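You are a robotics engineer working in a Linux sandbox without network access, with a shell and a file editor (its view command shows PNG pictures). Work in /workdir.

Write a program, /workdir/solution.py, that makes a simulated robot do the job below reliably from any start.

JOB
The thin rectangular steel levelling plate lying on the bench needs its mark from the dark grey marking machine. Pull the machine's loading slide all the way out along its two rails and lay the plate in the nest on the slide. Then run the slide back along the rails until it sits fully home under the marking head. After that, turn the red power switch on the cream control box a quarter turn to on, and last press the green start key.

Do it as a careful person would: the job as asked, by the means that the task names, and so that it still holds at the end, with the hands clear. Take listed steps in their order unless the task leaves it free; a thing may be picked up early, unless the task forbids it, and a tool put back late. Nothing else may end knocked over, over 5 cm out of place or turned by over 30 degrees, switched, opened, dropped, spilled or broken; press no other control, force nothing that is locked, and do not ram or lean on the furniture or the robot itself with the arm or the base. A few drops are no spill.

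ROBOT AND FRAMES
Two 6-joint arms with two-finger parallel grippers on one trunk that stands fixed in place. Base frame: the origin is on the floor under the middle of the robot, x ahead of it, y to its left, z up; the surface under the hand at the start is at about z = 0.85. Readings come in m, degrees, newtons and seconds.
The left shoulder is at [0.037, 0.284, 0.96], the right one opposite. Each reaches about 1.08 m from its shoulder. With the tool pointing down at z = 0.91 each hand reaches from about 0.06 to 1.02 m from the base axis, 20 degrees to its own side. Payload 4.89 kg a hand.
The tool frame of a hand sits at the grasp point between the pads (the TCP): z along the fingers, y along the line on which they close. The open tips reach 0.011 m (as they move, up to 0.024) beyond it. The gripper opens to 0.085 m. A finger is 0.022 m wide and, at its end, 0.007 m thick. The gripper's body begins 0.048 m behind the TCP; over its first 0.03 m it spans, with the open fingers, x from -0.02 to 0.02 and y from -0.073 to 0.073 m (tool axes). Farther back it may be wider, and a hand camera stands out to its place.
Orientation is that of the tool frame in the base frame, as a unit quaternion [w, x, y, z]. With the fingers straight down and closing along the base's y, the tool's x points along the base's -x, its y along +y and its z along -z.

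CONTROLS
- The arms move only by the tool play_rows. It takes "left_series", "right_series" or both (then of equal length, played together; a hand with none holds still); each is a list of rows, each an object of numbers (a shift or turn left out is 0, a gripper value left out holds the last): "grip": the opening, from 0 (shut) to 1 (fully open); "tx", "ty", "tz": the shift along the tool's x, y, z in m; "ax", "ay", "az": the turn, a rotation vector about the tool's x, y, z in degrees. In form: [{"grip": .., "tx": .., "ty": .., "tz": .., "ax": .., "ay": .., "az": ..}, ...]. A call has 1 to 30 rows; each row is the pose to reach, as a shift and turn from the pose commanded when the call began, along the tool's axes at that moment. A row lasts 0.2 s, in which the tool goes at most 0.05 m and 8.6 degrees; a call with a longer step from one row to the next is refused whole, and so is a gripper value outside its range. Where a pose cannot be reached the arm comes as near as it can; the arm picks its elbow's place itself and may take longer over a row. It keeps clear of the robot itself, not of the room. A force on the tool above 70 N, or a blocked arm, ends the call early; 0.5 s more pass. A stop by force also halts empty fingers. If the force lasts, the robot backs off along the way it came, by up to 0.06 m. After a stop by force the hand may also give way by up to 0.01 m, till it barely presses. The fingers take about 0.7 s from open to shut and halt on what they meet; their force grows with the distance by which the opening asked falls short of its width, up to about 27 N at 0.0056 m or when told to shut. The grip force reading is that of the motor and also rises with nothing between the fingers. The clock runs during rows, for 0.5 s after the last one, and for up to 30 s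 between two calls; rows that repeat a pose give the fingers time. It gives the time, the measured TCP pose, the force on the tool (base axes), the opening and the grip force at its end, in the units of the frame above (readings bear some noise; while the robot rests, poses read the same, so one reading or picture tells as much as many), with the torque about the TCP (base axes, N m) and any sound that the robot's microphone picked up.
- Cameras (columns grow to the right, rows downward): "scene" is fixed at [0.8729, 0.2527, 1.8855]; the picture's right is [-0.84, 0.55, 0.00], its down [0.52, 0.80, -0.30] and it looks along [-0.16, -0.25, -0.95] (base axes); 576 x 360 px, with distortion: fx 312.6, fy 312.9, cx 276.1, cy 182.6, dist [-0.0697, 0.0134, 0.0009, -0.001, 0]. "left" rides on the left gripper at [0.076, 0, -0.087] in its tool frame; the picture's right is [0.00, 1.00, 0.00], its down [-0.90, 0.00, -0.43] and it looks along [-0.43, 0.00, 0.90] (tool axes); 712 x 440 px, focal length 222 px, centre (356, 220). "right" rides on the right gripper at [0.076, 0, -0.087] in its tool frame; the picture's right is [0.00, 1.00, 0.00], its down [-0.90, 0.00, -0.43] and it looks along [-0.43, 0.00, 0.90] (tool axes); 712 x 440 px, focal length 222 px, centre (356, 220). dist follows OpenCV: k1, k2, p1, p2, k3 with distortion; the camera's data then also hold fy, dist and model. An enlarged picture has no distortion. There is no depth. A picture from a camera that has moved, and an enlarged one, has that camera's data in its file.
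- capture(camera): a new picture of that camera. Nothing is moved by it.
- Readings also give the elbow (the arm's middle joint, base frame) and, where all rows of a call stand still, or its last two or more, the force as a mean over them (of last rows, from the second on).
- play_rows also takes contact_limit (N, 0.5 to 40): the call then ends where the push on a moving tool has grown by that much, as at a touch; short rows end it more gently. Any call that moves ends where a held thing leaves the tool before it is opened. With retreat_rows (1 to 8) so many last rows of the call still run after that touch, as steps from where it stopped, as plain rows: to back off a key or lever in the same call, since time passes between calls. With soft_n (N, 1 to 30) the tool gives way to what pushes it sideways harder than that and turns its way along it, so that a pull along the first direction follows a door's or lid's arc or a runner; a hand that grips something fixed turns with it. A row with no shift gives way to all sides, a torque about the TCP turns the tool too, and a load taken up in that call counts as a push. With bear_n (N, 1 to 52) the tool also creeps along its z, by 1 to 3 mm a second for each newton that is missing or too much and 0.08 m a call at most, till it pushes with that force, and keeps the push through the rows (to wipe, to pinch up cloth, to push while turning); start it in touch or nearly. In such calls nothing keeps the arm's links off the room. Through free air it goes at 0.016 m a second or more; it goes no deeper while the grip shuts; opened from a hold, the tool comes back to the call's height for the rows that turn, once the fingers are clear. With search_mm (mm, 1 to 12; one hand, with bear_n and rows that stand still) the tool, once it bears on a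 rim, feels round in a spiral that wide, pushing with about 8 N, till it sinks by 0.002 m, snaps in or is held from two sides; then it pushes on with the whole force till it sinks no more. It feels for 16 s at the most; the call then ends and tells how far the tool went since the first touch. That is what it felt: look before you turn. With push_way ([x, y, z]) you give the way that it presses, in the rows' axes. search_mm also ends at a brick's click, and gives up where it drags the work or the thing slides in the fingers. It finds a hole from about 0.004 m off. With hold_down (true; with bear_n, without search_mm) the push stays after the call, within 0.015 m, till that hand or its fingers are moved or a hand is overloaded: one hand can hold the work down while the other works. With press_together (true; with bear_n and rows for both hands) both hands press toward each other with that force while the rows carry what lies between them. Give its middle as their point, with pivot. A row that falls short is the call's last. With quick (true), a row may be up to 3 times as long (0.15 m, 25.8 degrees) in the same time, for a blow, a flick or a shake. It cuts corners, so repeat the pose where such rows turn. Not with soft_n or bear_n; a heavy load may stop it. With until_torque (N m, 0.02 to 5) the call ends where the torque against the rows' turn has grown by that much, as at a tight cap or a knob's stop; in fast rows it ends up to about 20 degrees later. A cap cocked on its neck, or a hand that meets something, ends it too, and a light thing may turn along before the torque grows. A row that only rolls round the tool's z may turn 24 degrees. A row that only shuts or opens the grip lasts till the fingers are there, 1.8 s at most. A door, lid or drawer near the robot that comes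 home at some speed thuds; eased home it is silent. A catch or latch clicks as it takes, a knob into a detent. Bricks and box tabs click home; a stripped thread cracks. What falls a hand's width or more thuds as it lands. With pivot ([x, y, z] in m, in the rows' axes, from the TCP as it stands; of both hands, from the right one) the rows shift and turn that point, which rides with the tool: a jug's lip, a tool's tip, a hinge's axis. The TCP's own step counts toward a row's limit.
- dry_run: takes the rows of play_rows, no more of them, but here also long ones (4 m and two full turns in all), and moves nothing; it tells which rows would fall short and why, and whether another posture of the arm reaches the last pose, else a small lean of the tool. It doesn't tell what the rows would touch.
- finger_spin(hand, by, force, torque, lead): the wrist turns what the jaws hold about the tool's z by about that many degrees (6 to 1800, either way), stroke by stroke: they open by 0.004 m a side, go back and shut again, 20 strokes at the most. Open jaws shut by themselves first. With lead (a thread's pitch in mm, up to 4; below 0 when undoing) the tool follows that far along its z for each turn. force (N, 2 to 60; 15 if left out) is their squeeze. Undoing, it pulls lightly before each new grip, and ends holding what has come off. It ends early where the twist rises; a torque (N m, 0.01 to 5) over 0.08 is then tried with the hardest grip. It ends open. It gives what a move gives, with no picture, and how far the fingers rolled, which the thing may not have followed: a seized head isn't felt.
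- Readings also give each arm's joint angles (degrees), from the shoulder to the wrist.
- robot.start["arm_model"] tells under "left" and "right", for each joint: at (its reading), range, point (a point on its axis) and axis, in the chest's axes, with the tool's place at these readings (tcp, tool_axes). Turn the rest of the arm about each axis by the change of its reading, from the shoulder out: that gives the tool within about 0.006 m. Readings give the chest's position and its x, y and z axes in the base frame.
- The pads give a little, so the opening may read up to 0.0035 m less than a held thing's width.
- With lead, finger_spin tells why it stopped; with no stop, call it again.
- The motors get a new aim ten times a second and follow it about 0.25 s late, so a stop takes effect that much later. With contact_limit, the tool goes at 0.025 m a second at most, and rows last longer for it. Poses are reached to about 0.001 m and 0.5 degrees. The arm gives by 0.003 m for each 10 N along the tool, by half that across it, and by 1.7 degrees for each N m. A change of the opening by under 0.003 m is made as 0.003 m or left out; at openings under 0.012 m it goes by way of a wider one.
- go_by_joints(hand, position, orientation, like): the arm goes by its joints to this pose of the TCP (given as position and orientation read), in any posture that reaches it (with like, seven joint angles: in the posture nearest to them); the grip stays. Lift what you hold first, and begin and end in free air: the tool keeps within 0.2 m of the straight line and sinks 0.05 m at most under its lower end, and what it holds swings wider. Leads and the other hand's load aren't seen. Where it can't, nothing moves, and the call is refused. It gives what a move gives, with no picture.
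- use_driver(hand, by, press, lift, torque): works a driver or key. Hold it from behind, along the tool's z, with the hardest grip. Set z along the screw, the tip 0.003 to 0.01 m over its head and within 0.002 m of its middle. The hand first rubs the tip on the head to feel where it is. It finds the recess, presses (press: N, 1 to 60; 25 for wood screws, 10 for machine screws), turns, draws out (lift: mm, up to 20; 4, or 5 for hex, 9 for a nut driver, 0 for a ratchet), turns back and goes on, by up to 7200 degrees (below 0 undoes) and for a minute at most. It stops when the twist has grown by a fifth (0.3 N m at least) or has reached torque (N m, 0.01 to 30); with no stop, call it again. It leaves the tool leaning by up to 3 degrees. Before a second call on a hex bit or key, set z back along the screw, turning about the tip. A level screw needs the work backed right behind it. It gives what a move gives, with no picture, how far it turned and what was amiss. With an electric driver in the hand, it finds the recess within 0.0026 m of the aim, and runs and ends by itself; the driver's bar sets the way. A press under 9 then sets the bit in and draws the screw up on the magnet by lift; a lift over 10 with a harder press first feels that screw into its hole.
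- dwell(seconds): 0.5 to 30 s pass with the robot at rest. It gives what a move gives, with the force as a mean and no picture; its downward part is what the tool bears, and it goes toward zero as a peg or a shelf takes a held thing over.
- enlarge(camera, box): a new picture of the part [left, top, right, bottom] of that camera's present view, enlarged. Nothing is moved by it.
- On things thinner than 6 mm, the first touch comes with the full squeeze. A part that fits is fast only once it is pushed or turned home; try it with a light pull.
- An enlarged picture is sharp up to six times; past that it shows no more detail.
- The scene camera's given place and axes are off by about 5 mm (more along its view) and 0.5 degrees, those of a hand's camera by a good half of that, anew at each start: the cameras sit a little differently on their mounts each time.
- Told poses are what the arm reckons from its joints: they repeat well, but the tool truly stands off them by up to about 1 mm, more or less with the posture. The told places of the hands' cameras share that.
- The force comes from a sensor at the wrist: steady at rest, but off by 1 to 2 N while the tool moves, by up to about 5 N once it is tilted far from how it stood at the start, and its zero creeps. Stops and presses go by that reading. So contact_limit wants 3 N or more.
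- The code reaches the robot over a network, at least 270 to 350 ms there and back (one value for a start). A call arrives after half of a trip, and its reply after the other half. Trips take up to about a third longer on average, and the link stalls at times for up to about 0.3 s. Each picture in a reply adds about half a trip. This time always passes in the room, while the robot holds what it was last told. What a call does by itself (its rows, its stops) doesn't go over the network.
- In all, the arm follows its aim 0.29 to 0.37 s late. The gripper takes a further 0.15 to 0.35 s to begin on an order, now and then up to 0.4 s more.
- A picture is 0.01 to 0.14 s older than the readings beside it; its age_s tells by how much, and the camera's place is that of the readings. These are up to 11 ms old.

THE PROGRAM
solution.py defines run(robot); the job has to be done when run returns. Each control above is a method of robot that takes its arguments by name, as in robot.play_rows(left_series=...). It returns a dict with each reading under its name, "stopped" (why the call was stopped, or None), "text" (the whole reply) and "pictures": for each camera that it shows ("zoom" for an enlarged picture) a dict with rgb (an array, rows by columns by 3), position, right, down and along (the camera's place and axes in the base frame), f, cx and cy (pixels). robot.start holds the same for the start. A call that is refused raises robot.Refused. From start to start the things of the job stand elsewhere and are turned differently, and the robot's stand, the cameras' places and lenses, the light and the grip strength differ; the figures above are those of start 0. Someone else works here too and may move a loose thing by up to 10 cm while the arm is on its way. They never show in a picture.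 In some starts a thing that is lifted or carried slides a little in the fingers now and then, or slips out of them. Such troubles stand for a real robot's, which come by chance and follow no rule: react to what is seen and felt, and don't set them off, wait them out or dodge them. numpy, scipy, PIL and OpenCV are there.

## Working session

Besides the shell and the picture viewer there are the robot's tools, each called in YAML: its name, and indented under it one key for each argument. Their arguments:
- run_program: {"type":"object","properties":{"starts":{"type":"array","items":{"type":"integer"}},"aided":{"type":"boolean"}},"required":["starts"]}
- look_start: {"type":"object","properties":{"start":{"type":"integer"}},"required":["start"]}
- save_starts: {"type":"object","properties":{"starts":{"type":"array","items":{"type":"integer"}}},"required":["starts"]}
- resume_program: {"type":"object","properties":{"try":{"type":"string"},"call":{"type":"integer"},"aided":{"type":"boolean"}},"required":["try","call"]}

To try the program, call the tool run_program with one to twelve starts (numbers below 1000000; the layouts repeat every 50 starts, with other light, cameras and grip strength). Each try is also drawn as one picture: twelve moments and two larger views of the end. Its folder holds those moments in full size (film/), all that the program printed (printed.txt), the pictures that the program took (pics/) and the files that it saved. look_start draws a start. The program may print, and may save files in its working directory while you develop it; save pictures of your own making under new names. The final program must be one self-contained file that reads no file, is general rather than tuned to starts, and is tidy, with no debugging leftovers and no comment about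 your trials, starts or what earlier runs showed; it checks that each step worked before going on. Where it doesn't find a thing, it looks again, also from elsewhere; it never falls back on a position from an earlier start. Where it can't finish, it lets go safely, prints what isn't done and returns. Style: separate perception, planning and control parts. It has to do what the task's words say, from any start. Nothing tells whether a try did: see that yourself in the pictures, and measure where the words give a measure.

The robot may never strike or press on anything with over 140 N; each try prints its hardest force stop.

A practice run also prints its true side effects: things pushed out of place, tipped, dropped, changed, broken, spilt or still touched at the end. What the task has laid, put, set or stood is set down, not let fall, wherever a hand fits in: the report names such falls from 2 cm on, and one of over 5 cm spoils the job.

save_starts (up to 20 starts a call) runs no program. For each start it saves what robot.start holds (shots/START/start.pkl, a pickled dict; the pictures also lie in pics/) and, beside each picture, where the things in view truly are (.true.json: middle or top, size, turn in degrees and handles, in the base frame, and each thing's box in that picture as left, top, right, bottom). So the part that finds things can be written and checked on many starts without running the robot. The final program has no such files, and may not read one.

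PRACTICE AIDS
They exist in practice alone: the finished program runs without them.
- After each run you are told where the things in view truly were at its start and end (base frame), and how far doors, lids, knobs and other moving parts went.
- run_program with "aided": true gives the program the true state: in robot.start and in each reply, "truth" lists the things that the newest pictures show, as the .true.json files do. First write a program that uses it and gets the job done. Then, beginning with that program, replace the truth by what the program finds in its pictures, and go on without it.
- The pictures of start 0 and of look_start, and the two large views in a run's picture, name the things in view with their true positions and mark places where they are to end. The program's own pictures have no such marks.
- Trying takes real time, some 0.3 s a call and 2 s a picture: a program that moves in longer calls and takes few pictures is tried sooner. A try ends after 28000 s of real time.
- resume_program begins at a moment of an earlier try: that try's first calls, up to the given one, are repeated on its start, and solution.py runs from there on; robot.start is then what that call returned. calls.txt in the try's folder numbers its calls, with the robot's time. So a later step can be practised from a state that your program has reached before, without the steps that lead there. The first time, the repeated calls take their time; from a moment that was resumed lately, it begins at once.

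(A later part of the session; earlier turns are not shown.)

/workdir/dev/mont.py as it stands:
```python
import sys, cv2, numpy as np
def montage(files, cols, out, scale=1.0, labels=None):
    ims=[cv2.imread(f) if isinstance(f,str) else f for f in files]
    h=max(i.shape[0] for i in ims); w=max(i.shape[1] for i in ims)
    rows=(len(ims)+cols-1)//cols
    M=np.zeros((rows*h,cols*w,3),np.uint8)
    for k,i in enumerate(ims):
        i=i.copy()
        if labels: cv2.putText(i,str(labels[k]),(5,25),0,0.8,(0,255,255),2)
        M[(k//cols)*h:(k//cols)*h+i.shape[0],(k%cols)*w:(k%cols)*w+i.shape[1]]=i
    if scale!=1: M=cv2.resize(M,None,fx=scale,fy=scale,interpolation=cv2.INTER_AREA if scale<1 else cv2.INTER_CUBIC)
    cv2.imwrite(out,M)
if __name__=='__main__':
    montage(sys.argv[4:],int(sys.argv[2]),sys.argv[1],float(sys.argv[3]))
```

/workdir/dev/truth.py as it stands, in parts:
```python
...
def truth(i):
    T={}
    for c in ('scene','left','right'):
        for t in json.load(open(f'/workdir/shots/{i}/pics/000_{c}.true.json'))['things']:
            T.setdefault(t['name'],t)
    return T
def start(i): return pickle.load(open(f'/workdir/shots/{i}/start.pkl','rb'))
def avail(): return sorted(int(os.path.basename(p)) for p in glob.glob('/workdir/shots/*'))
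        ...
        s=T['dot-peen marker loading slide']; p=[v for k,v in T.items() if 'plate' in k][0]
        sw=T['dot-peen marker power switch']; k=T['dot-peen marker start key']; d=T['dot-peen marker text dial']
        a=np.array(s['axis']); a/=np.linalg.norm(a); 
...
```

```bash
cd /workdir; sed -i "s/d=T\['dot-peen marker text dial'\]/d=T.get('dot-peen marker text dial',{'now':None})/; s/k=T\['dot-peen marker start key'\]/k=T.get('dot-peen marker start key',{'centre':[0,0,0]})/" dev/truth.py; python3 dev/truth.py | cut -c1-260
```

```text
0 [0.906, -0.1, 0.894] yaw 135.0 [0.0, 0.17] 0.0 plate [0.956, 0.298, 0.851] [ 0.246 -0.317  0.851] [0.1, 0.05, 0.003] -124.0 sw [0.074 0.19  0.916] 0.0 [0.0, 90.0] key [0.069 0.33  0.92 ] dial -0.0 h [0.071 0.    0.9  ]
1 [0.906, -0.1, 0.894] yaw 135.0 [0.0, 0.17] 0.0 plate [0.734, 0.02, 0.851] [0.206 0.037 0.851] [0.1, 0.05, 0.003] -1.0 sw [0.074 0.19  0.916] 0.0 [0.0, 90.0] key [0.069 0.33  0.92 ] dial -0.0 h [0.071 0.    0.9  ]
2 [0.871, -0.065, 0.894] yaw 135.0 [0.0, 0.17] 0.0 plate [0.544, 0.123, 0.851] [0.364 0.098 0.851] [0.1, 0.05, 0.003] 19.0 sw [0.075 0.19  0.916] 0.0 [0.0, 90.0] key [0.069 0.33  0.92 ] dial -0.0 h [0.071 0.    0.9  ]
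3 [0.906, -0.1, 0.894] yaw 135.0 [0.0, 0.17] 0.0 plate [0.671, 0.042, 0.851] [0.267 0.066 0.851] [0.1, 0.05, 0.003] -122.0 sw [0.074 0.19  0.916] 0.0 [0.0, 90.0] key [0.069 0.33  0.92 ] dial -0.0 h [0.071 0.    0.9  ]
4 [0.835, -0.029, 0.894] yaw 135.0 [0.0, 0.17] 0.0 plate [0.931, 0.385, 0.851] [ 0.225 -0.361  0.851] [0.1, 0.05, 0.003] 15.0 sw [0.074 0.19  0.916] 0.0 [0.0, 90.0] key [0.068 0.33  0.92 ] dial -0.0 h [ 0.069 -0.     0.9  ]
5 [0.871, -0.065, 0.894] yaw 135.0 [0.0, 0.17] 0.0 plate [0.553, -0.03, 0.851] [0.25  0.2   0.851] [0.1, 0.05, 0.003] -19.0 sw [0.075 0.19  0.916] 0.0 [0.0, 90.0] key [0.069 0.33  0.92 ] dial -0.0 h [0.071 0.    0.9  ]
6 [0.906, -0.029, 0.894] yaw 135.0 [0.0, 0.17] 0.0 plate [0.895, 0.441, 0.851] [ 0.34  -0.325  0.851] [0.1, 0.05, 0.003] -35.0 sw [0.074 0.19  0.916] 0.0 [0.0, 90.0] key [0.069 0.33  0.92 ] dial -0.0 h [0.07  0.001 0.9  ]
7 [0.871, -0.065, 0.894] yaw 135.0 [0.0, 0.17] 0.0 plate [0.81, 0.121, 0.851] [ 0.175 -0.088  0.851] [0.1, 0.05, 0.003] -46.0 sw [0.075 0.19  0.916] 0.0 [0.0, 90.0] key [0.069 0.33  0.92 ] dial -0.0 h [0.071 0.    0.9  ]
8 [1.011, 0.02, 0.894] yaw 180.0 [0.0, 0.17] 0.0 plate [0.65, 0.307, 0.851] [ 0.361 -0.287  0.851] [0.1, 0.05, 0.003] -140.0 sw [0.074 0.19  0.916] 0.0 [0.0, 90.0] key [0.068 0.33  0.92 ] dial None h [0.07 0.   0.9 ]
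9 [0.871, -0.065, 0.894] yaw 135.0 [0.0, 0.17] 0.0 plate [1.086, 0.395, 0.851] [ 0.173 -0.477  0.851] [0.1, 0.05, 0.003] -37.0 sw [0.075 0.19  0.916] 0.0 [0.0, 90.0] key [0.069 0.33  0.92 ] dial -0.0 h [0.071 0.    0.9  ]
10 [0.906, -0.1, 0.894] yaw 135.0 [0.0, 0.17] 0.0 plate [0.902, 0.334, 0.851] [ 0.31  -0.304  0.851] [0.1, 0.05, 0.003] -18.0 sw [0.074 0.19  0.916] 0.0 [0.0, 90.0] key [0.069 0.33  0.92 ] dial -0.0 h [0.071 0.    0.9  ]
11 [0.871, -0.065, 0.894] yaw 135.0 [0.0, 0.17] 0.0 plate [0.969, 0.459, 0.851] [ 0.301 -0.44   0.851] [0.1, 0.05, 0.003] -151.0 sw [0.075 0.19  0.916] 0.0 [0.0, 90.0] key [0.069 0.33  0.92 ] dial -0.0 h [0.071 0.    0.9  ]
12 [0.871, -0.065, 0.894] yaw 135.0 [0.0, 0.17] 0.0 plate [0.911, 0.329, 0.851] [ 0.25  -0.307  0.851] [0.1, 0.05, 0.003] -19.0 sw [0.075 0.19  0.916] 0.0 [0.0, 90.0] key [0.069 0.33  0.92 ] dial -0.0 h [0.071 0.    0.9  ]
13 [0.871, 0.006, 0.894] yaw 135.0 [0.0, 0.17] 0.0 plate [0.733, 0.325, 0.851] [ 0.323 -0.128  0.851] [0.1, 0.05, 0.003] -91.0 sw [0.074 0.19  0.916] 0.0 [0.0, 90.0] key [0.069 0.33  0.92 ] dial -0.0 h [0.071 0.    0.9  ]
14 [0.941, -0.065, 0.894] yaw 135.0 [0.0, 0.17] 0.0 plate [0.993, 0.298, 0.851] [ 0.22  -0.293  0.851] [0.1, 0.05, 0.003] -136.0 sw [0.075 0.19  0.916] 0.0 [0.0, 90.0] key [0.068 0.33  0.92 ] dial -0.0 h [ 0.07  -0.001  0.9  ]
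15 [0.871, -0.065, 0.894] yaw 135.0 [0.0, 0.17] 0.0 plate [0.855, 0.442, 0.851] [ 0.37  -0.347  0.851] [0.1, 0.05, 0.003] 128.0 sw [0.075 0.19  0.916] 0.0 [0.0, 90.0] key [0.069 0.33  0.92 ] dial -0.0 h [0.071 0.    0.9  ]
16 [0.871, -0.065, 0.894] yaw 135.0 [0.0, 0.17] 0.0 plate [0.761, 0.252, 0.851] [ 0.302 -0.146  0.851] [0.1, 0.05, 0.003] 21.0 sw [0.075 0.19  0.916] 0.0 [0.0, 90.0] key [0.069 0.33  0.92 ] dial -0.0 h [0.071 0.    0.9  ]
17 [0.871, -0.065, 0.894] yaw 135.0 [0.0, 0.17] 0.0 plate [0.571, 0.087, 0.851] [0.32  0.105 0.851] [0.1, 0.05, 0.003] 146.0 sw [0.075 0.19  0.916] 0.0 [0.0, 90.0] key [0.069 0.33  0.92 ] dial -0.0 h [0.071 0.    0.9  ]
18 [0.906, -0.1, 0.894] yaw 135.0 [0.0, 0.17] 0.0 plate [0.631, 0.028, 0.851] [0.285 0.104 0.851] [0.1, 0.05, 0.003] 0.0 sw [0.074 0.19  0.916] 0.0 [0.0, 90.0] key [0.069 0.33  0.92 ] dial -0.0 h [0.071 0.    0.9  ]
19 [0.906, -0.1, 0.894] yaw 135.0 [0.0, 0.17] 0.0 plate [0.645, -0.008, 0.851] [0.25  0.12  0.851] [0.1, 0.05, 0.003] 10.0 sw [0.074 0.19  0.916] 0.0 [0.0, 90.0] key [0.069 0.33  0.92 ] dial -0.0 h [0.071 0.    0.9  ]
20 [0.871, -0.065, 0.894] yaw 135.0 [0.0, 0.17] 0.0 plate [0.808, 0.216, 0.851] [ 0.243 -0.154  0.851] [0.1, 0.05, 0.003] -175.0 sw [0.075 0.19  0.916] 0.0 [0.0, 90.0] key [0.069 0.33  0.92 ] dial -0.0 h [0.071 0.    0.9  ]
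21 [0.871, 0.006, 0.894] yaw 135.0 [0.0, 0.17] 0.0 plate [0.866, 0.283, 0.851] [ 0.199 -0.192  0.851] [0.1, 0.05, 0.003] -4.0 sw [0.074 0.19  0.916] 0.0 [0.0, 90.0] key [0.069 0.33  0.92 ] dial -0.0 h [0.071 0.    0.9  ]
22 [0.871, -0.065, 0.894] yaw 135.0 [0.0, 0.17] 0.0 plate [0.695, 0.216, 0.851] [ 0.323 -0.074  0.851] [0.1, 0.05, 0.003] 41.0 sw [0.075 0.19  0.916] 0.0 [0.0, 90.0] key [0.069 0.33  0.92 ] dial -0.0 h [0.071 0.    0.9  ]
23 [0.906, -0.1, 0.894] yaw 135.0 [0.0, 0.17] 0.0 plate [0.818, 0.159, 0.851] [ 0.245 -0.121  0.851] [0.1, 0.05, 0.003] -92.0 sw [0.074 0.19  0.916] 0.0 [0.0, 90.0] key [0.069 0.33  0.92 ] dial -0.0 h [0.071 0.    0.9  ]
24 [0.906, -0.029, 0.894] yaw 135.0 [0.0, 0.17] 0.0 plate [0.794, 0.301, 0.851] [ 0.313 -0.154  0.851] [0.1, 0.05, 0.003] 64.0 sw [0.074 0.19  0.916] 0.0 [0.0, 90.0] key [0.069 0.33  0.92 ] dial -0.0 h [0.07  0.001 0.9  ]
25 [0.871, -0.065, 0.894] yaw 135.0 [0.0, 0.17] 0.0 plate [0.788, 0.263, 0.851] [ 0.291 -0.173  0.851] [0.1, 0.05, 0.003] 79.0 sw [0.075 0.19  0.916] 0.0 [0.0, 90.0] key [0.069 0.33  0.92 ] dial -0.0 h [0.071 0.    0.9  ]
26 [0.871, 0.006, 0.894] yaw 135.0 [0.0, 0.17] 0.0 plate [0.801, 0.445, 0.851] [ 0.36  -0.261  0.851] [0.1, 0.05, 0.003] 7.0 sw [0.074 0.19  0.916] 0.0 [0.0, 90.0] key [0.069 0.33  0.92 ] dial -0.0 h [0.071 0.    0.9  ]
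27 [0.835, -0.029, 0.894] yaw 135.0 [0.0, 0.17] 0.0 plate [0.743, 0.284, 0.851] [ 0.286 -0.156  0.851] [0.1, 0.05, 0.003] -169.0 sw [0.074 0.19  0.916] 0.0 [0.0, 90.0] key [0.068 0.33  0.92 ] dial -0.0 h [ 0.069 -0.     0.9  ]
28 [0.871, -0.065, 0.894] yaw 135.0 [0.0, 0.17] 0.0 plate [0.663, 0.064, 0.851] [0.238 0.056 0.851] [0.1, 0.05, 0.003] -32.0 sw [0.075 0.19  0.916] 0.0 [0.0, 90.0] key [0.069 0.33  0.92 ] dial -0.0 h [0.071 0.    0.9  ]
29 [0.906, -0.1, 0.894] yaw 135.0 [0.0, 0.17] 0.0 plate [0.877, 0.137, 0.851] [ 0.188 -0.147  0.851] [0.1, 0.05, 0.003] 4.0 sw [0.074 0.19  0.916] 0.0 [0.0, 90.0] key [0.069 0.33  0.92 ] dial -0.0 h [0.071 0.    0.9  ]
{'dot-peen marker loading slide', 'dot-peen marker text dial', 'dot-peen marker start key', 'mushroomed electrode', 'dot-peen marker power switch', 'dot-peen marker marking nest', 'one hundred by fifty millimetre levelling plate', 'dot-peen marker stylus', 'ca
0 [0.5209, 0.2073, 1.1521] [0.505, -0.2442, 1.1197] [0.0001, 0.0001, 0.9599] [0.8729 0.2527 1.8855] 312.6 222.4 (440, 712, 3) (360, 576, 3) radial [-0.001, 0.0, 1.0, 0.0]
1 [0.5217, 0.2043, 1.1477] [0.5987, -0.315, 1.1654] [-0.0001, 0.0002, 0.9602] [ 0.4175 -0.156   1.831 ] 378.2 222.4 (440, 712, 3) (360, 576, 3) radial [0.0, 0.0, 1.0, 0.0]
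2 [0.5172, 0.2157, 1.0982] [0.653, -0.389, 1.0739] [-0.0001, 0.0, 0.96] [ 0.5362 -0.3343  1.791 ] 469.0 222.4 (440, 712, 3) (360, 576, 3) radial [0.0, 0.0, 1.0, 0.0]
3 [0.5316, 0.1782, 1.1226] [0.5911, -0.2971, 1.0832] [0.0001, -0.0002, 0.9601] [ 0.3652 -0.1608  1.8071] 343.1 222.4 (440, 712, 3) (360, 576, 3) radial [-0.001, -0.001, 1.0, 0.0]
4 [0.6117, 0.2328, 1.1173] [0.5882, -0.2151, 1.0617] [-0.0002, 0.0001, 0.96] [0.7644 0.411  1.9026] 320.2 222.4 (440, 712, 3) (360, 576, 3) radial [-0.001, 0.0, 1.0, 0.0]
5 [0.515, 0.2209, 1.1409] [0.5453, -0.2455, 1.148] [0.0001, 0.0001, 0.96] [0.3105 0.0698 1.7892] 407.2 222.4 (440, 712, 3) (360, 576, 3) radial [0.0, 0.0, 1.0, 0.0]
6 [0.6428, 0.3208, 1.1216] [0.5968, -0.1622, 1.0991] [-0.0, -0.0, 0.9599] [0.7044 0.273  1.9138] 300.8 222.4 (440, 712, 3) (360, 576, 3) radial [0.0, 0.0, 1.0, 0.0]
7 [0.5428, 0.1411, 1.0688] [0.64, -0.391, 1.0774] [-0.0, -0.0001, 0.96] [ 0.5168 -0.0677  1.84  ] 418.8 222.4 (440, 712, 3) (360, 576, 3) radial [0.001, 0.001, 1.0, -0.002]
8 [0.5182, 0.2129, 1.135] [0.5125, -0.2268, 1.1463] [0.0001, 0.0, 0.9601] [0.536  0.331  2.1414] 455.2 222.4 (440, 712, 3) (360, 576, 3) radial [0.0, 0.001, 1.0, 0.0]
9 [0.5686, 0.199, 1.1189] [0.6271, -0.2214, 1.1175] [-0.0001, -0.0001, 0.9599] [0.3651 0.1825 1.9314] 469.0 222.4 (440, 712, 3) (360, 576, 3) radial [0.0, -0.001, 1.0, 0.001]
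10 [0.6037, 0.2828, 1.0809] [0.5143, -0.2224, 1.0974] [-0.0, -0.0, 0.9598] [0.7925 0.2513 1.8853] 321.1 222.4 (440, 712, 3) (360, 576, 3) radial [0.0, 0.0, 1.0, 0.0]
11 [0.5046, 0.2444, 1.1046] [0.4956, -0.2619, 1.1459] [0.0, -0.0, 0.9601] [0.8565 0.3024 1.9597] 288.7 222.4 (440, 712, 3) (360, 576, 3) radial [0.0, 0.0, 1.0, 0.0]
12 [0.5624, 0.2509, 1.1399] [0.5325, -0.1756, 1.1451] [0.0001, 0.0001, 0.9599] [0.7227 0.4466 2.2111] 469.0 222.4 (440, 712, 3) (360, 576, 3) radial [0.001, 0.0, 1.0, 0.0]
13 [0.5022, 0.2498, 1.1238] [0.5349, -0.1686, 1.1127] [0.0001, -0.0, 0.96] [0.5254 0.1092 1.8519] 423.5 222.4 (440, 712, 3) (360, 576, 3) radial [0.001, -0.001, 1.0, -0.001]
14 [0.6166, 0.1897, 1.0939] [0.6054, -0.2395, 1.1111] [0.0, -0.0, 0.96] [0.6023 0.0692 1.9218] 469.0 222.4 (440, 712, 3) (360, 576, 3) radial [0.0, 0.0, 1.0, 0.0]
15 [0.5226, 0.2015, 1.1299] [0.618, -0.3184, 1.0848] [0.0002, 0.0002, 0.96] [0.5281 0.3478 1.878 ] 384.5 222.4 (440, 712, 3) (360, 576, 3) radial [0.0, 0.0, 1.0, -0.001]
16 [0.5288, 0.1861, 1.1685] [0.5931, -0.2863, 1.1169] [0.0, -0.0, 0.9599] [ 0.2937 -0.0777  1.8021] 342.1 222.4 (440, 712, 3) (360, 576, 3) radial [0.0, 0.0, 1.0, 0.0]
17 [0.5678, 0.2198, 1.0957] [0.5039, -0.245, 1.1096] [0.0001, -0.0, 0.9601] [0.4183 0.1096 1.7931] 469.0 222.4 (440, 712, 3) (360, 576, 3) radial [0.0, -0.001, 1.0, -0.001]
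18 [0.5405, 0.1486, 1.1381] [0.5862, -0.3545, 1.1384] [0.0, -0.0, 0.96] [0.3942 0.0385 1.7919] 469.0 222.4 (440, 712, 3) (360, 576, 3) radial [0.0, 0.0, 1.0, 0.0]
19 [0.5335, 0.1717, 1.1086] [0.6442, -0.4159, 1.1298] [0.0001, 0.0, 0.9601] [ 0.3652 -0.2027  1.7971] 337.6 222.4 (440, 712, 3) (360, 576, 3) radial [0.0, 0.0, 1.0, 0.0]
20 [0.6595, 0.2258, 1.0769] [0.6317, -0.3573, 1.1422] [-0.0001, 0.0002, 0.9602] [ 0.4578 -0.2848  1.8212] 469.0 222.4 (440, 712, 3) (360, 576, 3) radial [0.001, -0.001, 1.0, 0.001]
21 [0.5459, 0.2477, 1.122] [0.6536, -0.2995, 1.0978] [0.0001, -0.0001, 0.96] [0.5951 0.2441 1.872 ] 454.7 222.4 (440, 712, 3) (360, 576, 3) radial [0.0, 0.0, 1.0, 0.0]
22 [0.5167, 0.2182, 1.1114] [0.5645, -0.2656, 1.152] [0.0001, -0.0001, 0.96] [0.3771 0.0561 1.7966] 455.6 222.4 (440, 712, 3) (360, 576, 3) radial [0.0, 0.0, 1.0, 0.0]
23 [0.597, 0.1569, 1.0894] [0.5596, -0.3355, 1.1001] [-0.0001, 0.0, 0.9601] [ 0.3735 -0.0428  1.81  ] 343.7 222.4 (440, 712, 3) (360, 576, 3) radial [0.001, 0.001, 1.0, 0.0]
24 [0.6632, 0.3135, 1.0852] [0.535, -0.1659, 1.1078] [0.0001, 0.0001, 0.96] [0.804  0.2295 1.8336] 341.8 222.4 (440, 712, 3) (360, 576, 3) radial [0.0, 0.0, 1.0, 0.0]
25 [0.6051, 0.2816, 1.1349] [0.6432, -0.2601, 1.0595] [0.0, 0.0002, 0.96] [0.4927 0.016  1.868 ] 351.5 222.4 (440, 712, 3) (360, 576, 3) radial [0.0, 0.0, 1.0, 0.0]
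26 [0.5385, 0.2527, 1.0795] [0.5374, -0.1583, 1.1639] [0.0001, -0.0, 0.96] [0.5415 0.2214 1.9048] 454.2 222.4 (440, 712, 3) (360, 576, 3) radial [0.0, 0.001, 1.0, 0.0]
27 [0.5918, 0.2876, 1.078] [0.5457, -0.2616, 1.169] [-0.0, -0.0, 0.9601] [0.3459 0.1034 1.8348] 463.3 222.4 (440, 712, 3) (360, 576, 3) radial [0.0, 0.0, 1.0, 0.0]
28 [0.5324, 0.1752, 1.1628] [0.5085, -0.2362, 1.1373] [0.0, 0.0, 0.96] [ 0.5467 -0.0152  1.8296] 353.4 222.4 (440, 712, 3) (360, 576, 3) radial [0.0, 0.0, 1.0, 0.0]
29 [0.5219, 0.2048, 1.1376] [0.5295, -0.3122, 1.0639] [0.0, 0.0001, 0.9599] [0.5396 0.2366 1.8023] 469.0 222.4 (440, 712, 3) (360, 576, 3) radial [0.0, 0.0, 1.0, 0.0]
```

```bash
cd /workdir; python3 -c "
import sys; sys.path.insert(0,'dev')
from truth import *
seen=set()
for i in avail():
    for k,v in truth(i).items():
        if k not in seen or 'nest' in k: seen.add(k); print(i,v)
"; python3 -c "
import sys; sys.path.insert(0,'dev')
from mont import *
montage([f'shots/{i}/pics/000_scene.png' for i in range(20,30)],3,'dev/m2.png',labels=list(range(20,30)))
im=cv2.imread('shots/17/pics/000_scene.png'); cv2.imwrite('dev/z.png',cv2.resize(im[0:240,20:360],None,fx=4,fy=4,interpolation=cv2.INTER_CUBIC))
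"
```

```text
0 {'name': 'dot-peen marker loading slide', 'centre': [0.906, -0.1, 0.894], 'handles': [[0.856, -0.05, 0.9]], 'moves': 'slides', 'axis': [-0.71, 0.71, 0.0], 'now': 0.0, 'shut_open': [0.0, 0.17], 'box': [190, 172, 234, 214]}
0 {'name': 'one hundred by fifty millimetre levelling plate', 'centre': [0.956, 0.298, 0.851], 'size': [0.1, 0.05, 0.003], 'yaw': -124.0, 'tilt': 0, 'foot_top_z': [0.85, 0.853], 'box': [253, 290, 270, 324]}
0 {'name': 'dot-peen marker power switch', 'centre': [0.719, -0.182, 0.916], 'handles': [[0.716, -0.179, 0.916]], 'moves': 'turns', 'axis': [0.71, -0.71, 0.0], 'pivot': [0.728, -0.19, 0.916], 'now': 0.0, 'shut_open': [0.0, 90.0], 'box': [241, 138, 249, 144]}
0 {'name': 'dot-peen marker start key', 'centre': [0.624, -0.285, 0.92], 'handles': [[0.62, -0.281, 0.92]], 'moves': 'slides', 'axis': [0.71, -0.71, 0.0], 'now': -0.0, 'shut_open': [0.0, 0.005]}
0 {'name': 'dot-peen marker text dial', 'centre': [0.669, -0.231, 0.916], 'handles': [[0.667, -0.228, 0.916]], 'moves': 'turns', 'axis': [0.71, -0.71, 0.0], 'pivot': [0.678, -0.24, 0.916], 'now': -0.0, 'shut_open': [0.0, 90.0], 'box': [245, 120, 253, 126]}
0 {'name': 'dot-peen marker stylus', 'centre': [0.912, -0.106, 1.046], 'moves': 'slides', 'axis': [0.0, 0.0, -1.0], 'now': 0.0, 'shut_open': [0.0, 0.047]}
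1 {'name': 'dot-peen marker marking nest', 'top': [0.912, -0.106, 0.9], 'size': [0.108, 0.048], 'yaw': -135.0}
2 {'name': 'dot-peen marker marking nest', 'top': [0.877, -0.071, 0.9], 'size': [0.108, 0.048], 'yaw': -135.0}
3 {'name': 'dot-peen marker marking nest', 'top': [0.912, -0.106, 0.9], 'size': [0.108, 0.048], 'yaw': -135.0}
3 {'name': 'mushroomed electrode', 'centre': [0.887, 0.279, 0.88], 'size': [0.022, 0.022, 0.06], 'yaw': -135.0, 'tilt': 0, 'foot_top_z': [0.85, 0.91], 'box': [189, 59, 200, 76]}
4 {'name': 'dot-peen marker marking nest', 'top': [0.841, -0.035, 0.9], 'size': [0.108, 0.048], 'yaw': -135.0}
5 {'name': 'dot-peen marker marking nest', 'top': [0.877, -0.071, 0.9], 'size': [0.108, 0.048], 'yaw': -135.0}
6 {'name': 'dot-peen marker marking nest', 'top': [0.912, -0.035, 0.9], 'size': [0.108, 0.048], 'yaw': -135.0}
7 {'name': 'caps drawer', 'centre': [0.704, 0.004, 0.688], 'handles': [[0.576, 0.218, 0.713]], 'moves': 'slides', 'axis': [-0.71, 0.71, 0.0], 'now': 0.0, 'shut_open': [0.0, 0.464]}
8 {'name': 'dot-peen marker marking nest', 'top': [1.02, 0.02, 0.9], 'size': [0.108, 0.048], 'yaw': -90.0}
9 {'name': 'dot-peen marker marking nest', 'top': [0.877, -0.071, 0.9], 'size': [0.108, 0.048], 'yaw': -135.0}
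10 {'name': 'dot-peen marker marking nest', 'top': [0.912, -0.106, 0.9], 'size': [0.108, 0.048], 'yaw': -135.0}
12 {'name': 'dot-peen marker marking nest', 'top': [0.877, -0.071, 0.9], 'size': [0.108, 0.048], 'yaw': -135.0}
13 {'name': 'dot-peen marker marking nest', 'top': [0.877, 0.0, 0.9], 'size': [0.108, 0.048], 'yaw': -135.0}
14 {'name': 'dot-peen marker marking nest', 'top': [0.948, -0.071, 0.9], 'size': [0.108, 0.048], 'yaw': -135.0}
15 {'name': 'dot-peen marker marking nest', 'top': [0.877, -0.071, 0.9], 'size': [0.108, 0.048], 'yaw': -135.0}
16 {'name': 'dot-peen marker marking nest', 'top': [0.877, -0.071, 0.9], 'size': [0.108, 0.048], 'yaw': -135.0}
17 {'name': 'dot-peen marker marking nest', 'top': [0.877, -0.071, 0.9], 'size': [0.108, 0.048], 'yaw': -135.0}
18 {'name': 'dot-peen marker marking nest', 'top': [0.912, -0.106, 0.9], 'size': [0.108, 0.048], 'yaw': -135.0}
19 {'name': 'dot-peen marker marking nest', 'top': [0.912, -0.106, 0.9], 'size': [0.108, 0.048], 'yaw': -135.0}
20 {'name': 'dot-peen marker marking nest', 'top': [0.877, -0.071, 0.9], 'size': [0.108, 0.048], 'yaw': -135.0}
21 {'name': 'dot-peen marker marking nest', 'top': [0.877, 0.0, 0.9], 'size': [0.108, 0.048], 'yaw': -135.0}
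22 {'name': 'dot-peen marker marking nest', 'top': [0.877, -0.071, 0.9], 'size': [0.108, 0.048], 'yaw': -135.0}
23 {'name': 'dot-peen marker marking nest', 'top': [0.912, -0.106, 0.9], 'size': [0.108, 0.048], 'yaw': -135.0}
24 {'name': 'dot-peen marker marking nest', 'top': [0.912, -0.035, 0.9], 'size': [0.108, 0.048], 'yaw': -135.0}
25 {'name': 'dot-peen marker marking nest', 'top': [0.877, -0.071, 0.9], 'size': [0.108, 0.048], 'yaw': -135.0}
26 {'name': 'dot-peen marker marking nest', 'top': [0.877, 0.0, 0.9], 'size': [0.108, 0.048], 'yaw': -135.0}
27 {'name': 'dot-peen marker marking nest', 'top': [0.841, -0.035, 0.9], 'size': [0.108, 0.048], 'yaw': -135.0}
28 {'name': 'dot-peen marker marking nest', 'top': [0.877, -0.071, 0.9], 'size': [0.108, 0.048], 'yaw': -135.0}
29 {'name': 'dot-peen marker marking nest', 'top': [0.912, -0.106, 0.9], 'size': [0.108, 0.048], 'yaw': -135.0}
```

View /workdir/dev/z.png

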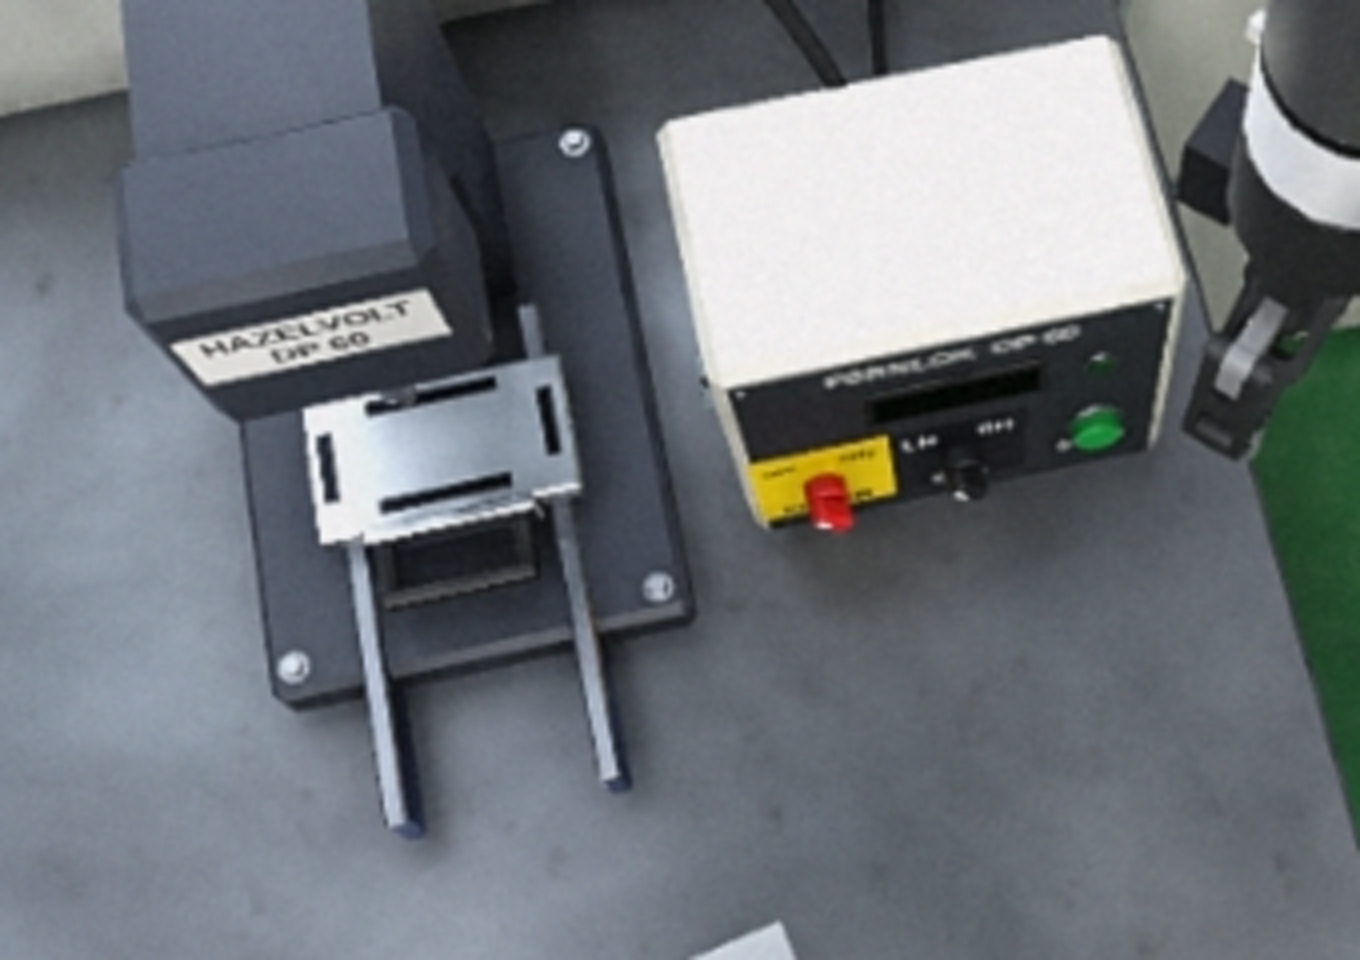

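View /workdir/dev/m2.png

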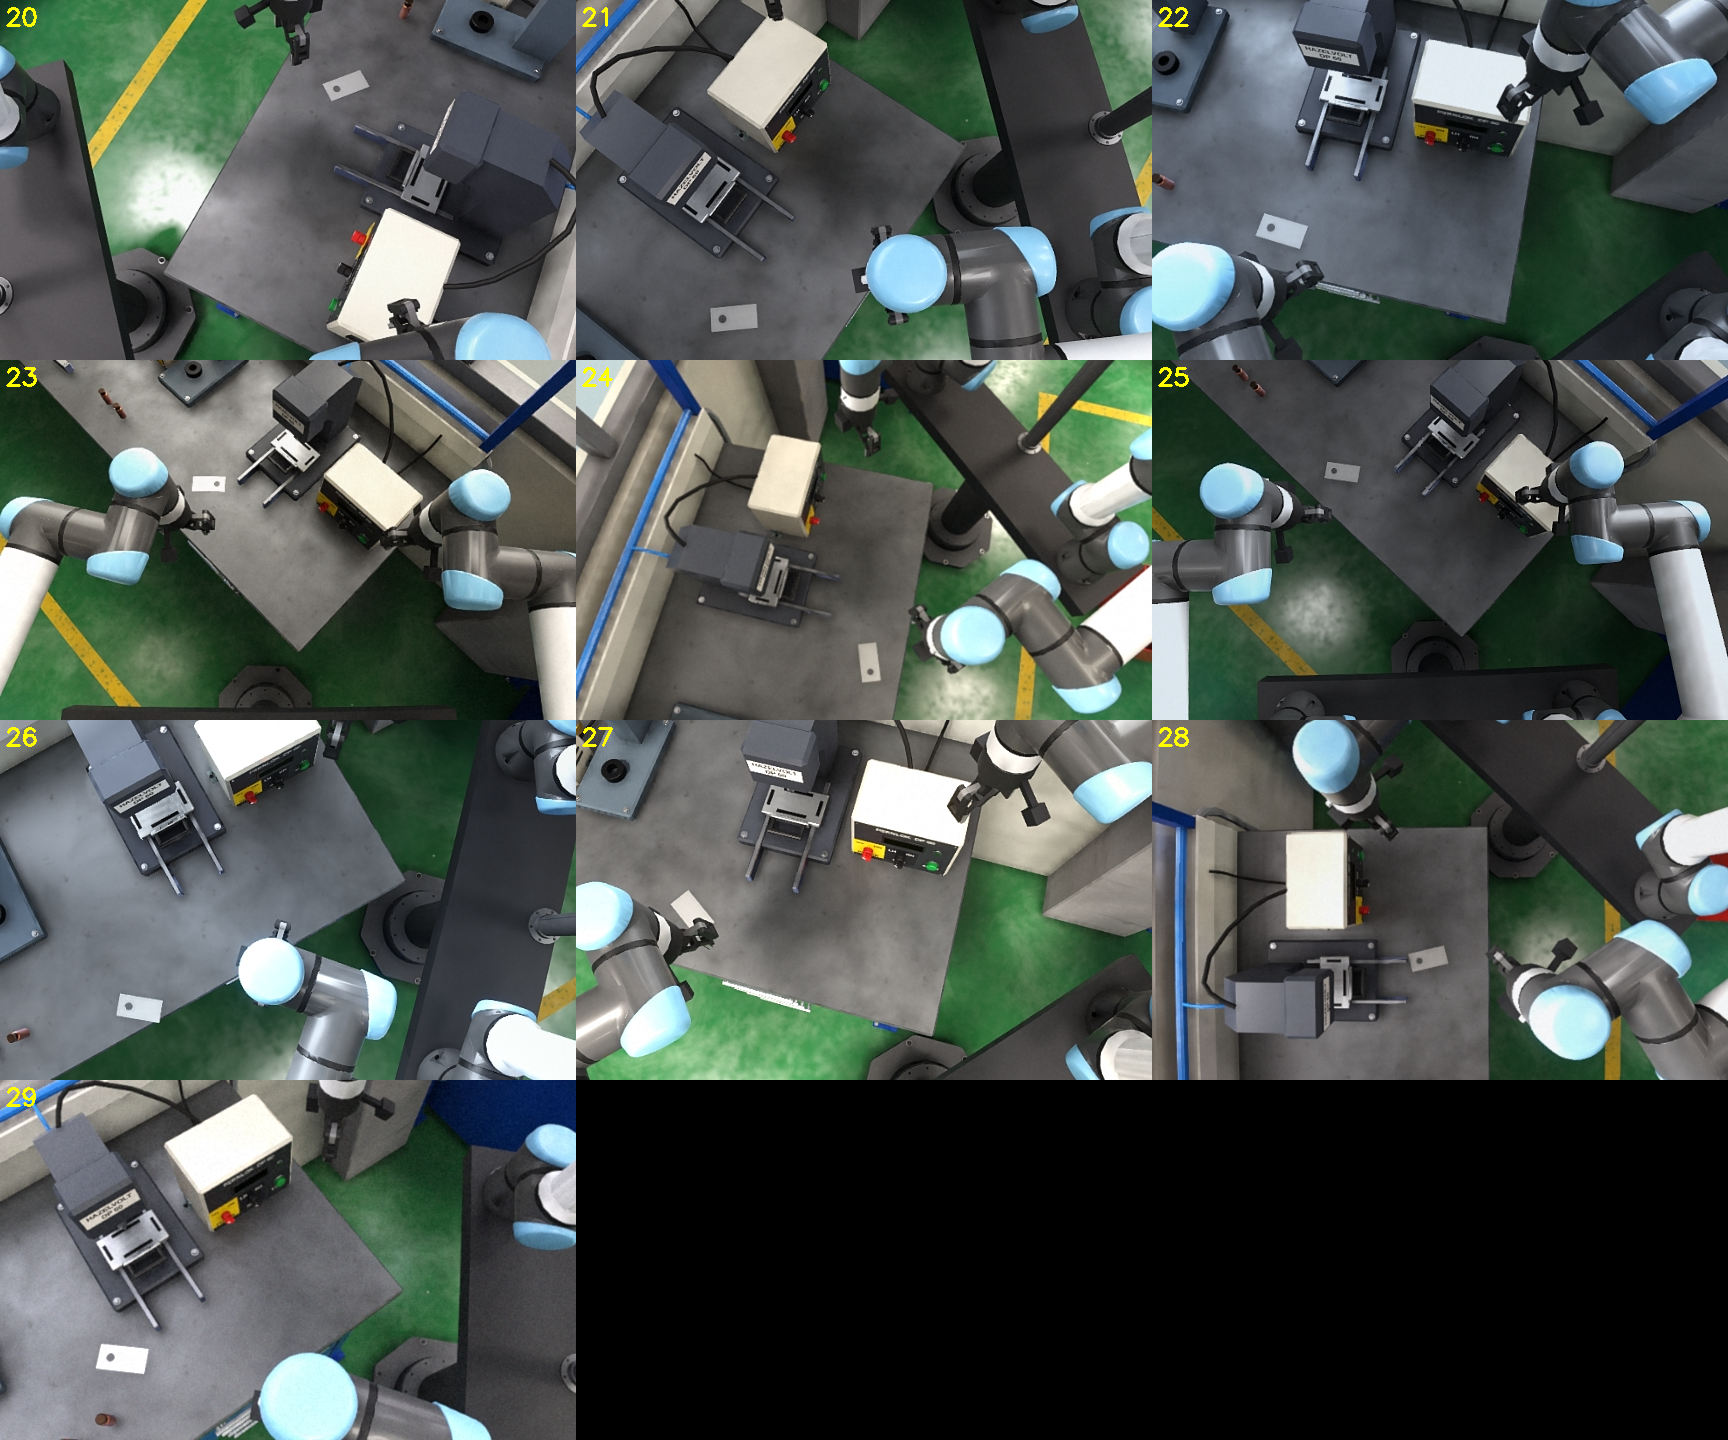

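```bash
cd /workdir; cat > dev/lib0.py <<'E'
import numpy as np, cv2, pickle, time
from scipy.spatial.transform import Rotation as Rot
Z=np.array([0,0,1.0])
def unit(v): v=np.asarray(v,float); return v/np.linalg.norm(v)
def qR(q): return Rot.from_quat([q[1],q[2],q[3],q[0]]).as_matrix()
def Rq(R): q=Rot.from_matrix(R).as_quat(); return [float(q[3]),float(q[0]),float(q[1]),float(q[2])]
def rot(axis,deg): return Rot.from_rotvec(unit(axis)*np.radians(deg)).as_matrix()
def frame(z,x):
    z=unit(z); x=np.asarray(x,float); x=unit(x-z*(x@z)); return np.column_stack([x,np.cross(z,x),z])
class Hand:
    def __init__(s,robot,name):
        s.robot=robot; s.name=name; s.last=robot.start; s.n=0
    @property
    def p(s): return np.array(s.last[s.name+'_position'],float)
    @property
    def R(s): return qR(s.last[s.name+'_orientation'])
    @property
    def F(s): return np.array(s.last[s.name+'_contact_force'],float)
    def show(s,tag=''):
        r=s.last; n=s.name
        print(tag,'t',r['clock'],'p',r[n+'_position'],'q',r[n+'_orientation'],'F',r[n+'_contact_force'],'T',r[n+'_ft_torque'],'w',r[n+'_grip_width'],r[n+'_grip_force'],'J',r[n+'_joint angles'],'stop',r['stopped'])
    def rows(s,rows,**kw):
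        s.last=s.robot.play_rows(**{s.name+'_series':rows},**kw); return s.last
    def move(s,p,R=None,step=0.04,astep=7,grip=None,**kw):
        p=np.asarray(p,float); R=s.R if R is None else R
        while True:
            d=s.R.T@(p-s.p); w=np.degrees(Rot.from_matrix(s.R.T@R).as_rotvec())
            n=max(1,int(np.ceil(max(np.linalg.norm(d)/step,np.linalg.norm(w)/astep))))
            rows=[]
            for k in range(1,min(n,30)+1):
                v=np.r_[d,w]*k/n
                row=dict(zip(('tx','ty','tz','ax','ay','az'),map(float,v)))
                if grip is not None: row['grip']=grip
                rows.append(row)
            s.rows(rows,**kw)
            if n<=30 or s.last['stopped']: return s.last
    def grip(s,w): return s.rows([{'grip':float(np.clip(w/0.085,0,1))}])
SAVED={}
def keep(tag,pic,hand=None):
    d=dict(pic)
    if hand is not None: d['tcp']=hand.p; d['R']=hand.R; d['w']=hand.last[hand.name+'_grip_width']
    SAVED[tag]=d
    cv2.imwrite(f'x_{tag}.png',np.ascontiguousarray(pic['rgb'][...,::-1]))
    pickle.dump(SAVED,open('saved.pkl','wb'))
def proj(pic,P):
    P=np.atleast_2d(P)-pic['position']
    x=P@pic['right']; y=P@pic['down']; z=P@pic['along']
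    return np.c_[pic['cx']+pic['f']*x/z,pic['cy']+pic.get('fy',pic['f'])*y/z]
def zoom(robot,cam,pic,P,half,tag,hand=None):
    u,v=proj(pic,P)[0]; h,w=pic['rgb'].shape[:2]
    box=[int(max(0,u-half*w/h)),int(max(0,v-half)),int(min(w,u+half*w/h)),int(min(h,v+half))]
    r=robot.enlarge(camera=cam,box=box); z=r['pictures']['zoom']
    print(tag,box,{k:(v if k!='rgb' else v.shape) for k,v in z.items()},r['clock'])
    keep(tag,z,hand); return z
def things(r): 
    t=r['truth']
    return {x['name']:x for x in t}
E
cat > solution.py <<'E'
import sys,os; sys.path.insert(0,'/workdir/dev')
from lib0 import *
def run(robot):
    print(os.getcwd(), dir(robot))
    print(robot.start['truth'])
    T=things(robot.start)
    s=T['dot-peen marker loading slide']; a=unit(s['axis']); b=np.cross(Z,a); c=np.array(s['centre']); c[2]=0
    W=lambda x,y,z: c+a*x+b*y+Z*z
    sc=robot.start['pictures']['scene']
    zoom(robot,'scene',sc,W(0.05,0,.9),45,'sc_slide')
    zoom(robot,'scene',sc,W(0.05,.25,.92),45,'sc_box')
    L=Hand(robot,'left'); Rr=Hand(robot,'right')
    def look(tag,tcp,tilt,target,half,side=1):
        R=frame(-Z*np.cos(np.radians(tilt))-a*np.sin(np.radians(tilt)),a*side)
        r=L.move(tcp,R); L.show(tag); print(r['text'], r['pictures'].keys())
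        r=robot.capture(camera='left'); print(r['text']); pic=r['pictures']['left']; keep(tag,pic,L)
        zoom(robot,'left',pic,target,half,tag+'z',L)
    look('v1',W(0.2,0,1.05),0,W(0.03,0,.9),60)
    look('v2',W(0.12,0,0.97),20,W(0.03,0,.9),80)
    look('v3',W(0.2,0.2,1.0),0,W(0.06,0.25,.92),80)
    look('v4',W(0.13,0.19,0.93),20,W(0.07,0.19,.916),50)
    look('v5',W(0.2,0.19,1.05),20,W(0.07,0.19,.916),50)
E
```

```text
(no output)
```

run_program:
  starts: [17]
  aided: true

```text
start 17: the program crashed; ended at 0 s after 1 calls; force stops 0; side effects: none; picture: runs/003_start17/film.png
truly, at the start (base frame, m): dot-peen marker loading slide middle [0.871, -0.065, 0.894], slid to 0.0 (shut 0.0, open 0.17); one hundred by fifty millimetre levelling plate middle [0.571, 0.087, 0.851], turned 146.0 degrees; dot-peen marker marking nest top [0.877, -0.071, 0.9], turned -135.0 degrees; dot-peen marker power switch middle [0.684, -0.146, 0.916], turned to 0.0 degrees (shut 0.0, open 90.0); dot-peen marker start key middle [0.589, -0.25, 0.92], slid to -0.0 (shut 0.0, open 0.005); dot-peen marker text dial middle [0.634, -0.196, 0.916], turned to -0.0 degrees (shut 0.0, open 90.0); dot-peen marker stylus middle [0.877, -0.071, 1.046], slid to 0.0 (shut 0.0, open 0.047); mushroomed electrode middle [0.909, 0.371, 0.88], turned -135.0 degrees
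truly, at the end (base frame, m): dot-peen marker loading slide middle [0.871, -0.065, 0.894], slid to 0.0 (shut 0.0, open 0.17); one hundred by fifty millimetre levelling plate middle [0.571, 0.087, 0.851], turned 146.0 degrees; dot-peen marker marking nest top [0.877, -0.071, 0.9], turned -135.0 degrees; dot-peen marker power switch middle [0.684, -0.146, 0.916], turned to 0.0 degrees (shut 0.0, open 90.0); dot-peen marker start key middle [0.589, -0.25, 0.92], slid to -0.0 (shut 0.0, open 0.005); dot-peen marker text dial middle [0.634, -0.196, 0.916], turned to -0.0 degrees (shut 0.0, open 90.0); dot-peen marker stylus middle [0.877, -0.071, 1.046], slid to 0.0 (shut 0.0, open 0.047); mushroomed electrode middle [0.909, 0.371, 0.88], turned -135.0 degrees
truly, parts that move: dot-peen marker loading slide slides from 0 (shut) to 170 (open) mm: 0 at the start, 0 to 0 on the way, 0 at the end; dot-peen marker power switch turns from 0 (shut) to 90 (open) degrees: 0 at the start, 0 to 0 on the way, 0 at the end; dot-peen marker start key slides from 0 (shut) to 5 (open) mm: -0 at the start, -0 to -0 on the way, -0 at the end; dot-peen marker text dial turns from 0 (shut) to 90 (open) degrees: -0 at the start, -0 to -0 on the way, -0 at the end; dot-peen marker stylus slides from 0 (shut) to 47 (open) mm: 0 at the start, 0 to 0 on the way, 0 at the end
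delattr__', '__dict__', '__dir__', '__doc__', '__eq__', '__firstlineno__', '__format__', '__ge__', '__getattr__', '__getattribute__', '__getstate__', '__gt__', '__hash__', '__init__', '__init_subclass__', '__le__', '__lt__', '__module__', '__ne__', '__new__', '__reduce__', '__reduce_ex__', '__repr__', '__setattr__', '__sizeof__', '__static_attributes__', '__str__', '__subclasshook__', '__weakref__', '_answer', '_n', 'start']
[{'name': 'dot-peen marker loading slide', 'centre': [0.871, -0.065, 0.894], 'handles': [[0.821, -0.015, 0.9]], 'moves': 'slides', 'axis': [-0.71, 0.71, 0.0], 'now': 0.0, 'shut_open': [0.0, 0.17]}, {'name': 'one hundred by fifty millimetre levelling plate', 'centre': [0.571, 0.087, 0.851], 'size': [0.1, 0.05, 0.003], 'yaw': 146.0, 'tilt': 0, 'foot_top_z': [0.85, 0.853]}, {'name': 'dot-peen marker marking nest', 'top': [0.877, -0.071, 0.9], 'size': [0.108, 0.048], 'yaw': -135.0}, {'name': 'dot-peen marker power switch', 'centre': [0.684, -0.146, 0.916], 'handles': [[0.681, -0.144, 0.916]], 'moves': 'turns', 'axis': [0.71, -0.71, 0.0], 'pivot': [0.692, -0.155, 0.916], 'now': 0.0, 'shut_open': [0.0, 90.0]}, {'name': 'dot-peen marker start key', 'centre': [0.589, -0.25, 0.92], 'handles': [[0.585, -0.246, 0.92]], 'moves': 'slides', 'axis': [0.71, -0.71, 0.0], 'now': -0.0, 'shut_open': [0.0, 0.005]}, {'name': 'dot-peen marker text dial', 'centre': [0.634, -0.196, 0.916], 'handles': [[0.631, -0.193, 0.916]], 'moves': 'turns', 'axis': [0.71, -0.71, 0.0], 'pivot': [0.643, -0.204, 0.916], 'now': -0.0, 'shut_open': [0.0, 90.0]}, {'name': 'dot-peen marker stylus', 'centre': [0.877, -0.071, 1.046], 'moves': 'slides', 'axis': [0.0, 0.0, -1.0], 'now': 0.0, 'shut_open': [0.0, 0.047]}, {'name': 'mushroomed electrode', 'centre': [0.909, 0.371, 0.88], 'size': [0.022, 0.022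, 0.06], 'yaw': -135.0, 'tilt': 0, 'foot_top_z': [0.85, 0.91]}]
Traceback (most recent call last):
  File "solution.py", line 10, in run
    zoom(robot,'scene',sc,W(0.05,0,.9),45,'sc_slide')
    ~~~~^^^^^^^^^^^^^^^^^^^^^^^^^^^^^^^^^^^^^^^^^^^^^
  File "/workdir/dev/lib0.py", line 53, in zoom
    print(tag,box,{k:(v if k!='rgb' else v.shape) for k,v in z.items()},r['clock'])
                                                                        ~^^^^^^^^^
KeyError: 'clock'
```

```bash
cd /workdir; sed -i "s/,r\['clock'\])\$/,r['text'])/" dev/lib0.py; sed -i "/print(os.getcwd/d; /print(robot.start\['truth'\])/d" solution.py; grep -n "r\['text'\]" dev/lib0.py
```

```text
53:    print(tag,box,{k:(v if k!='rgb' else v.shape) for k,v in z.items()},r['text'])
```

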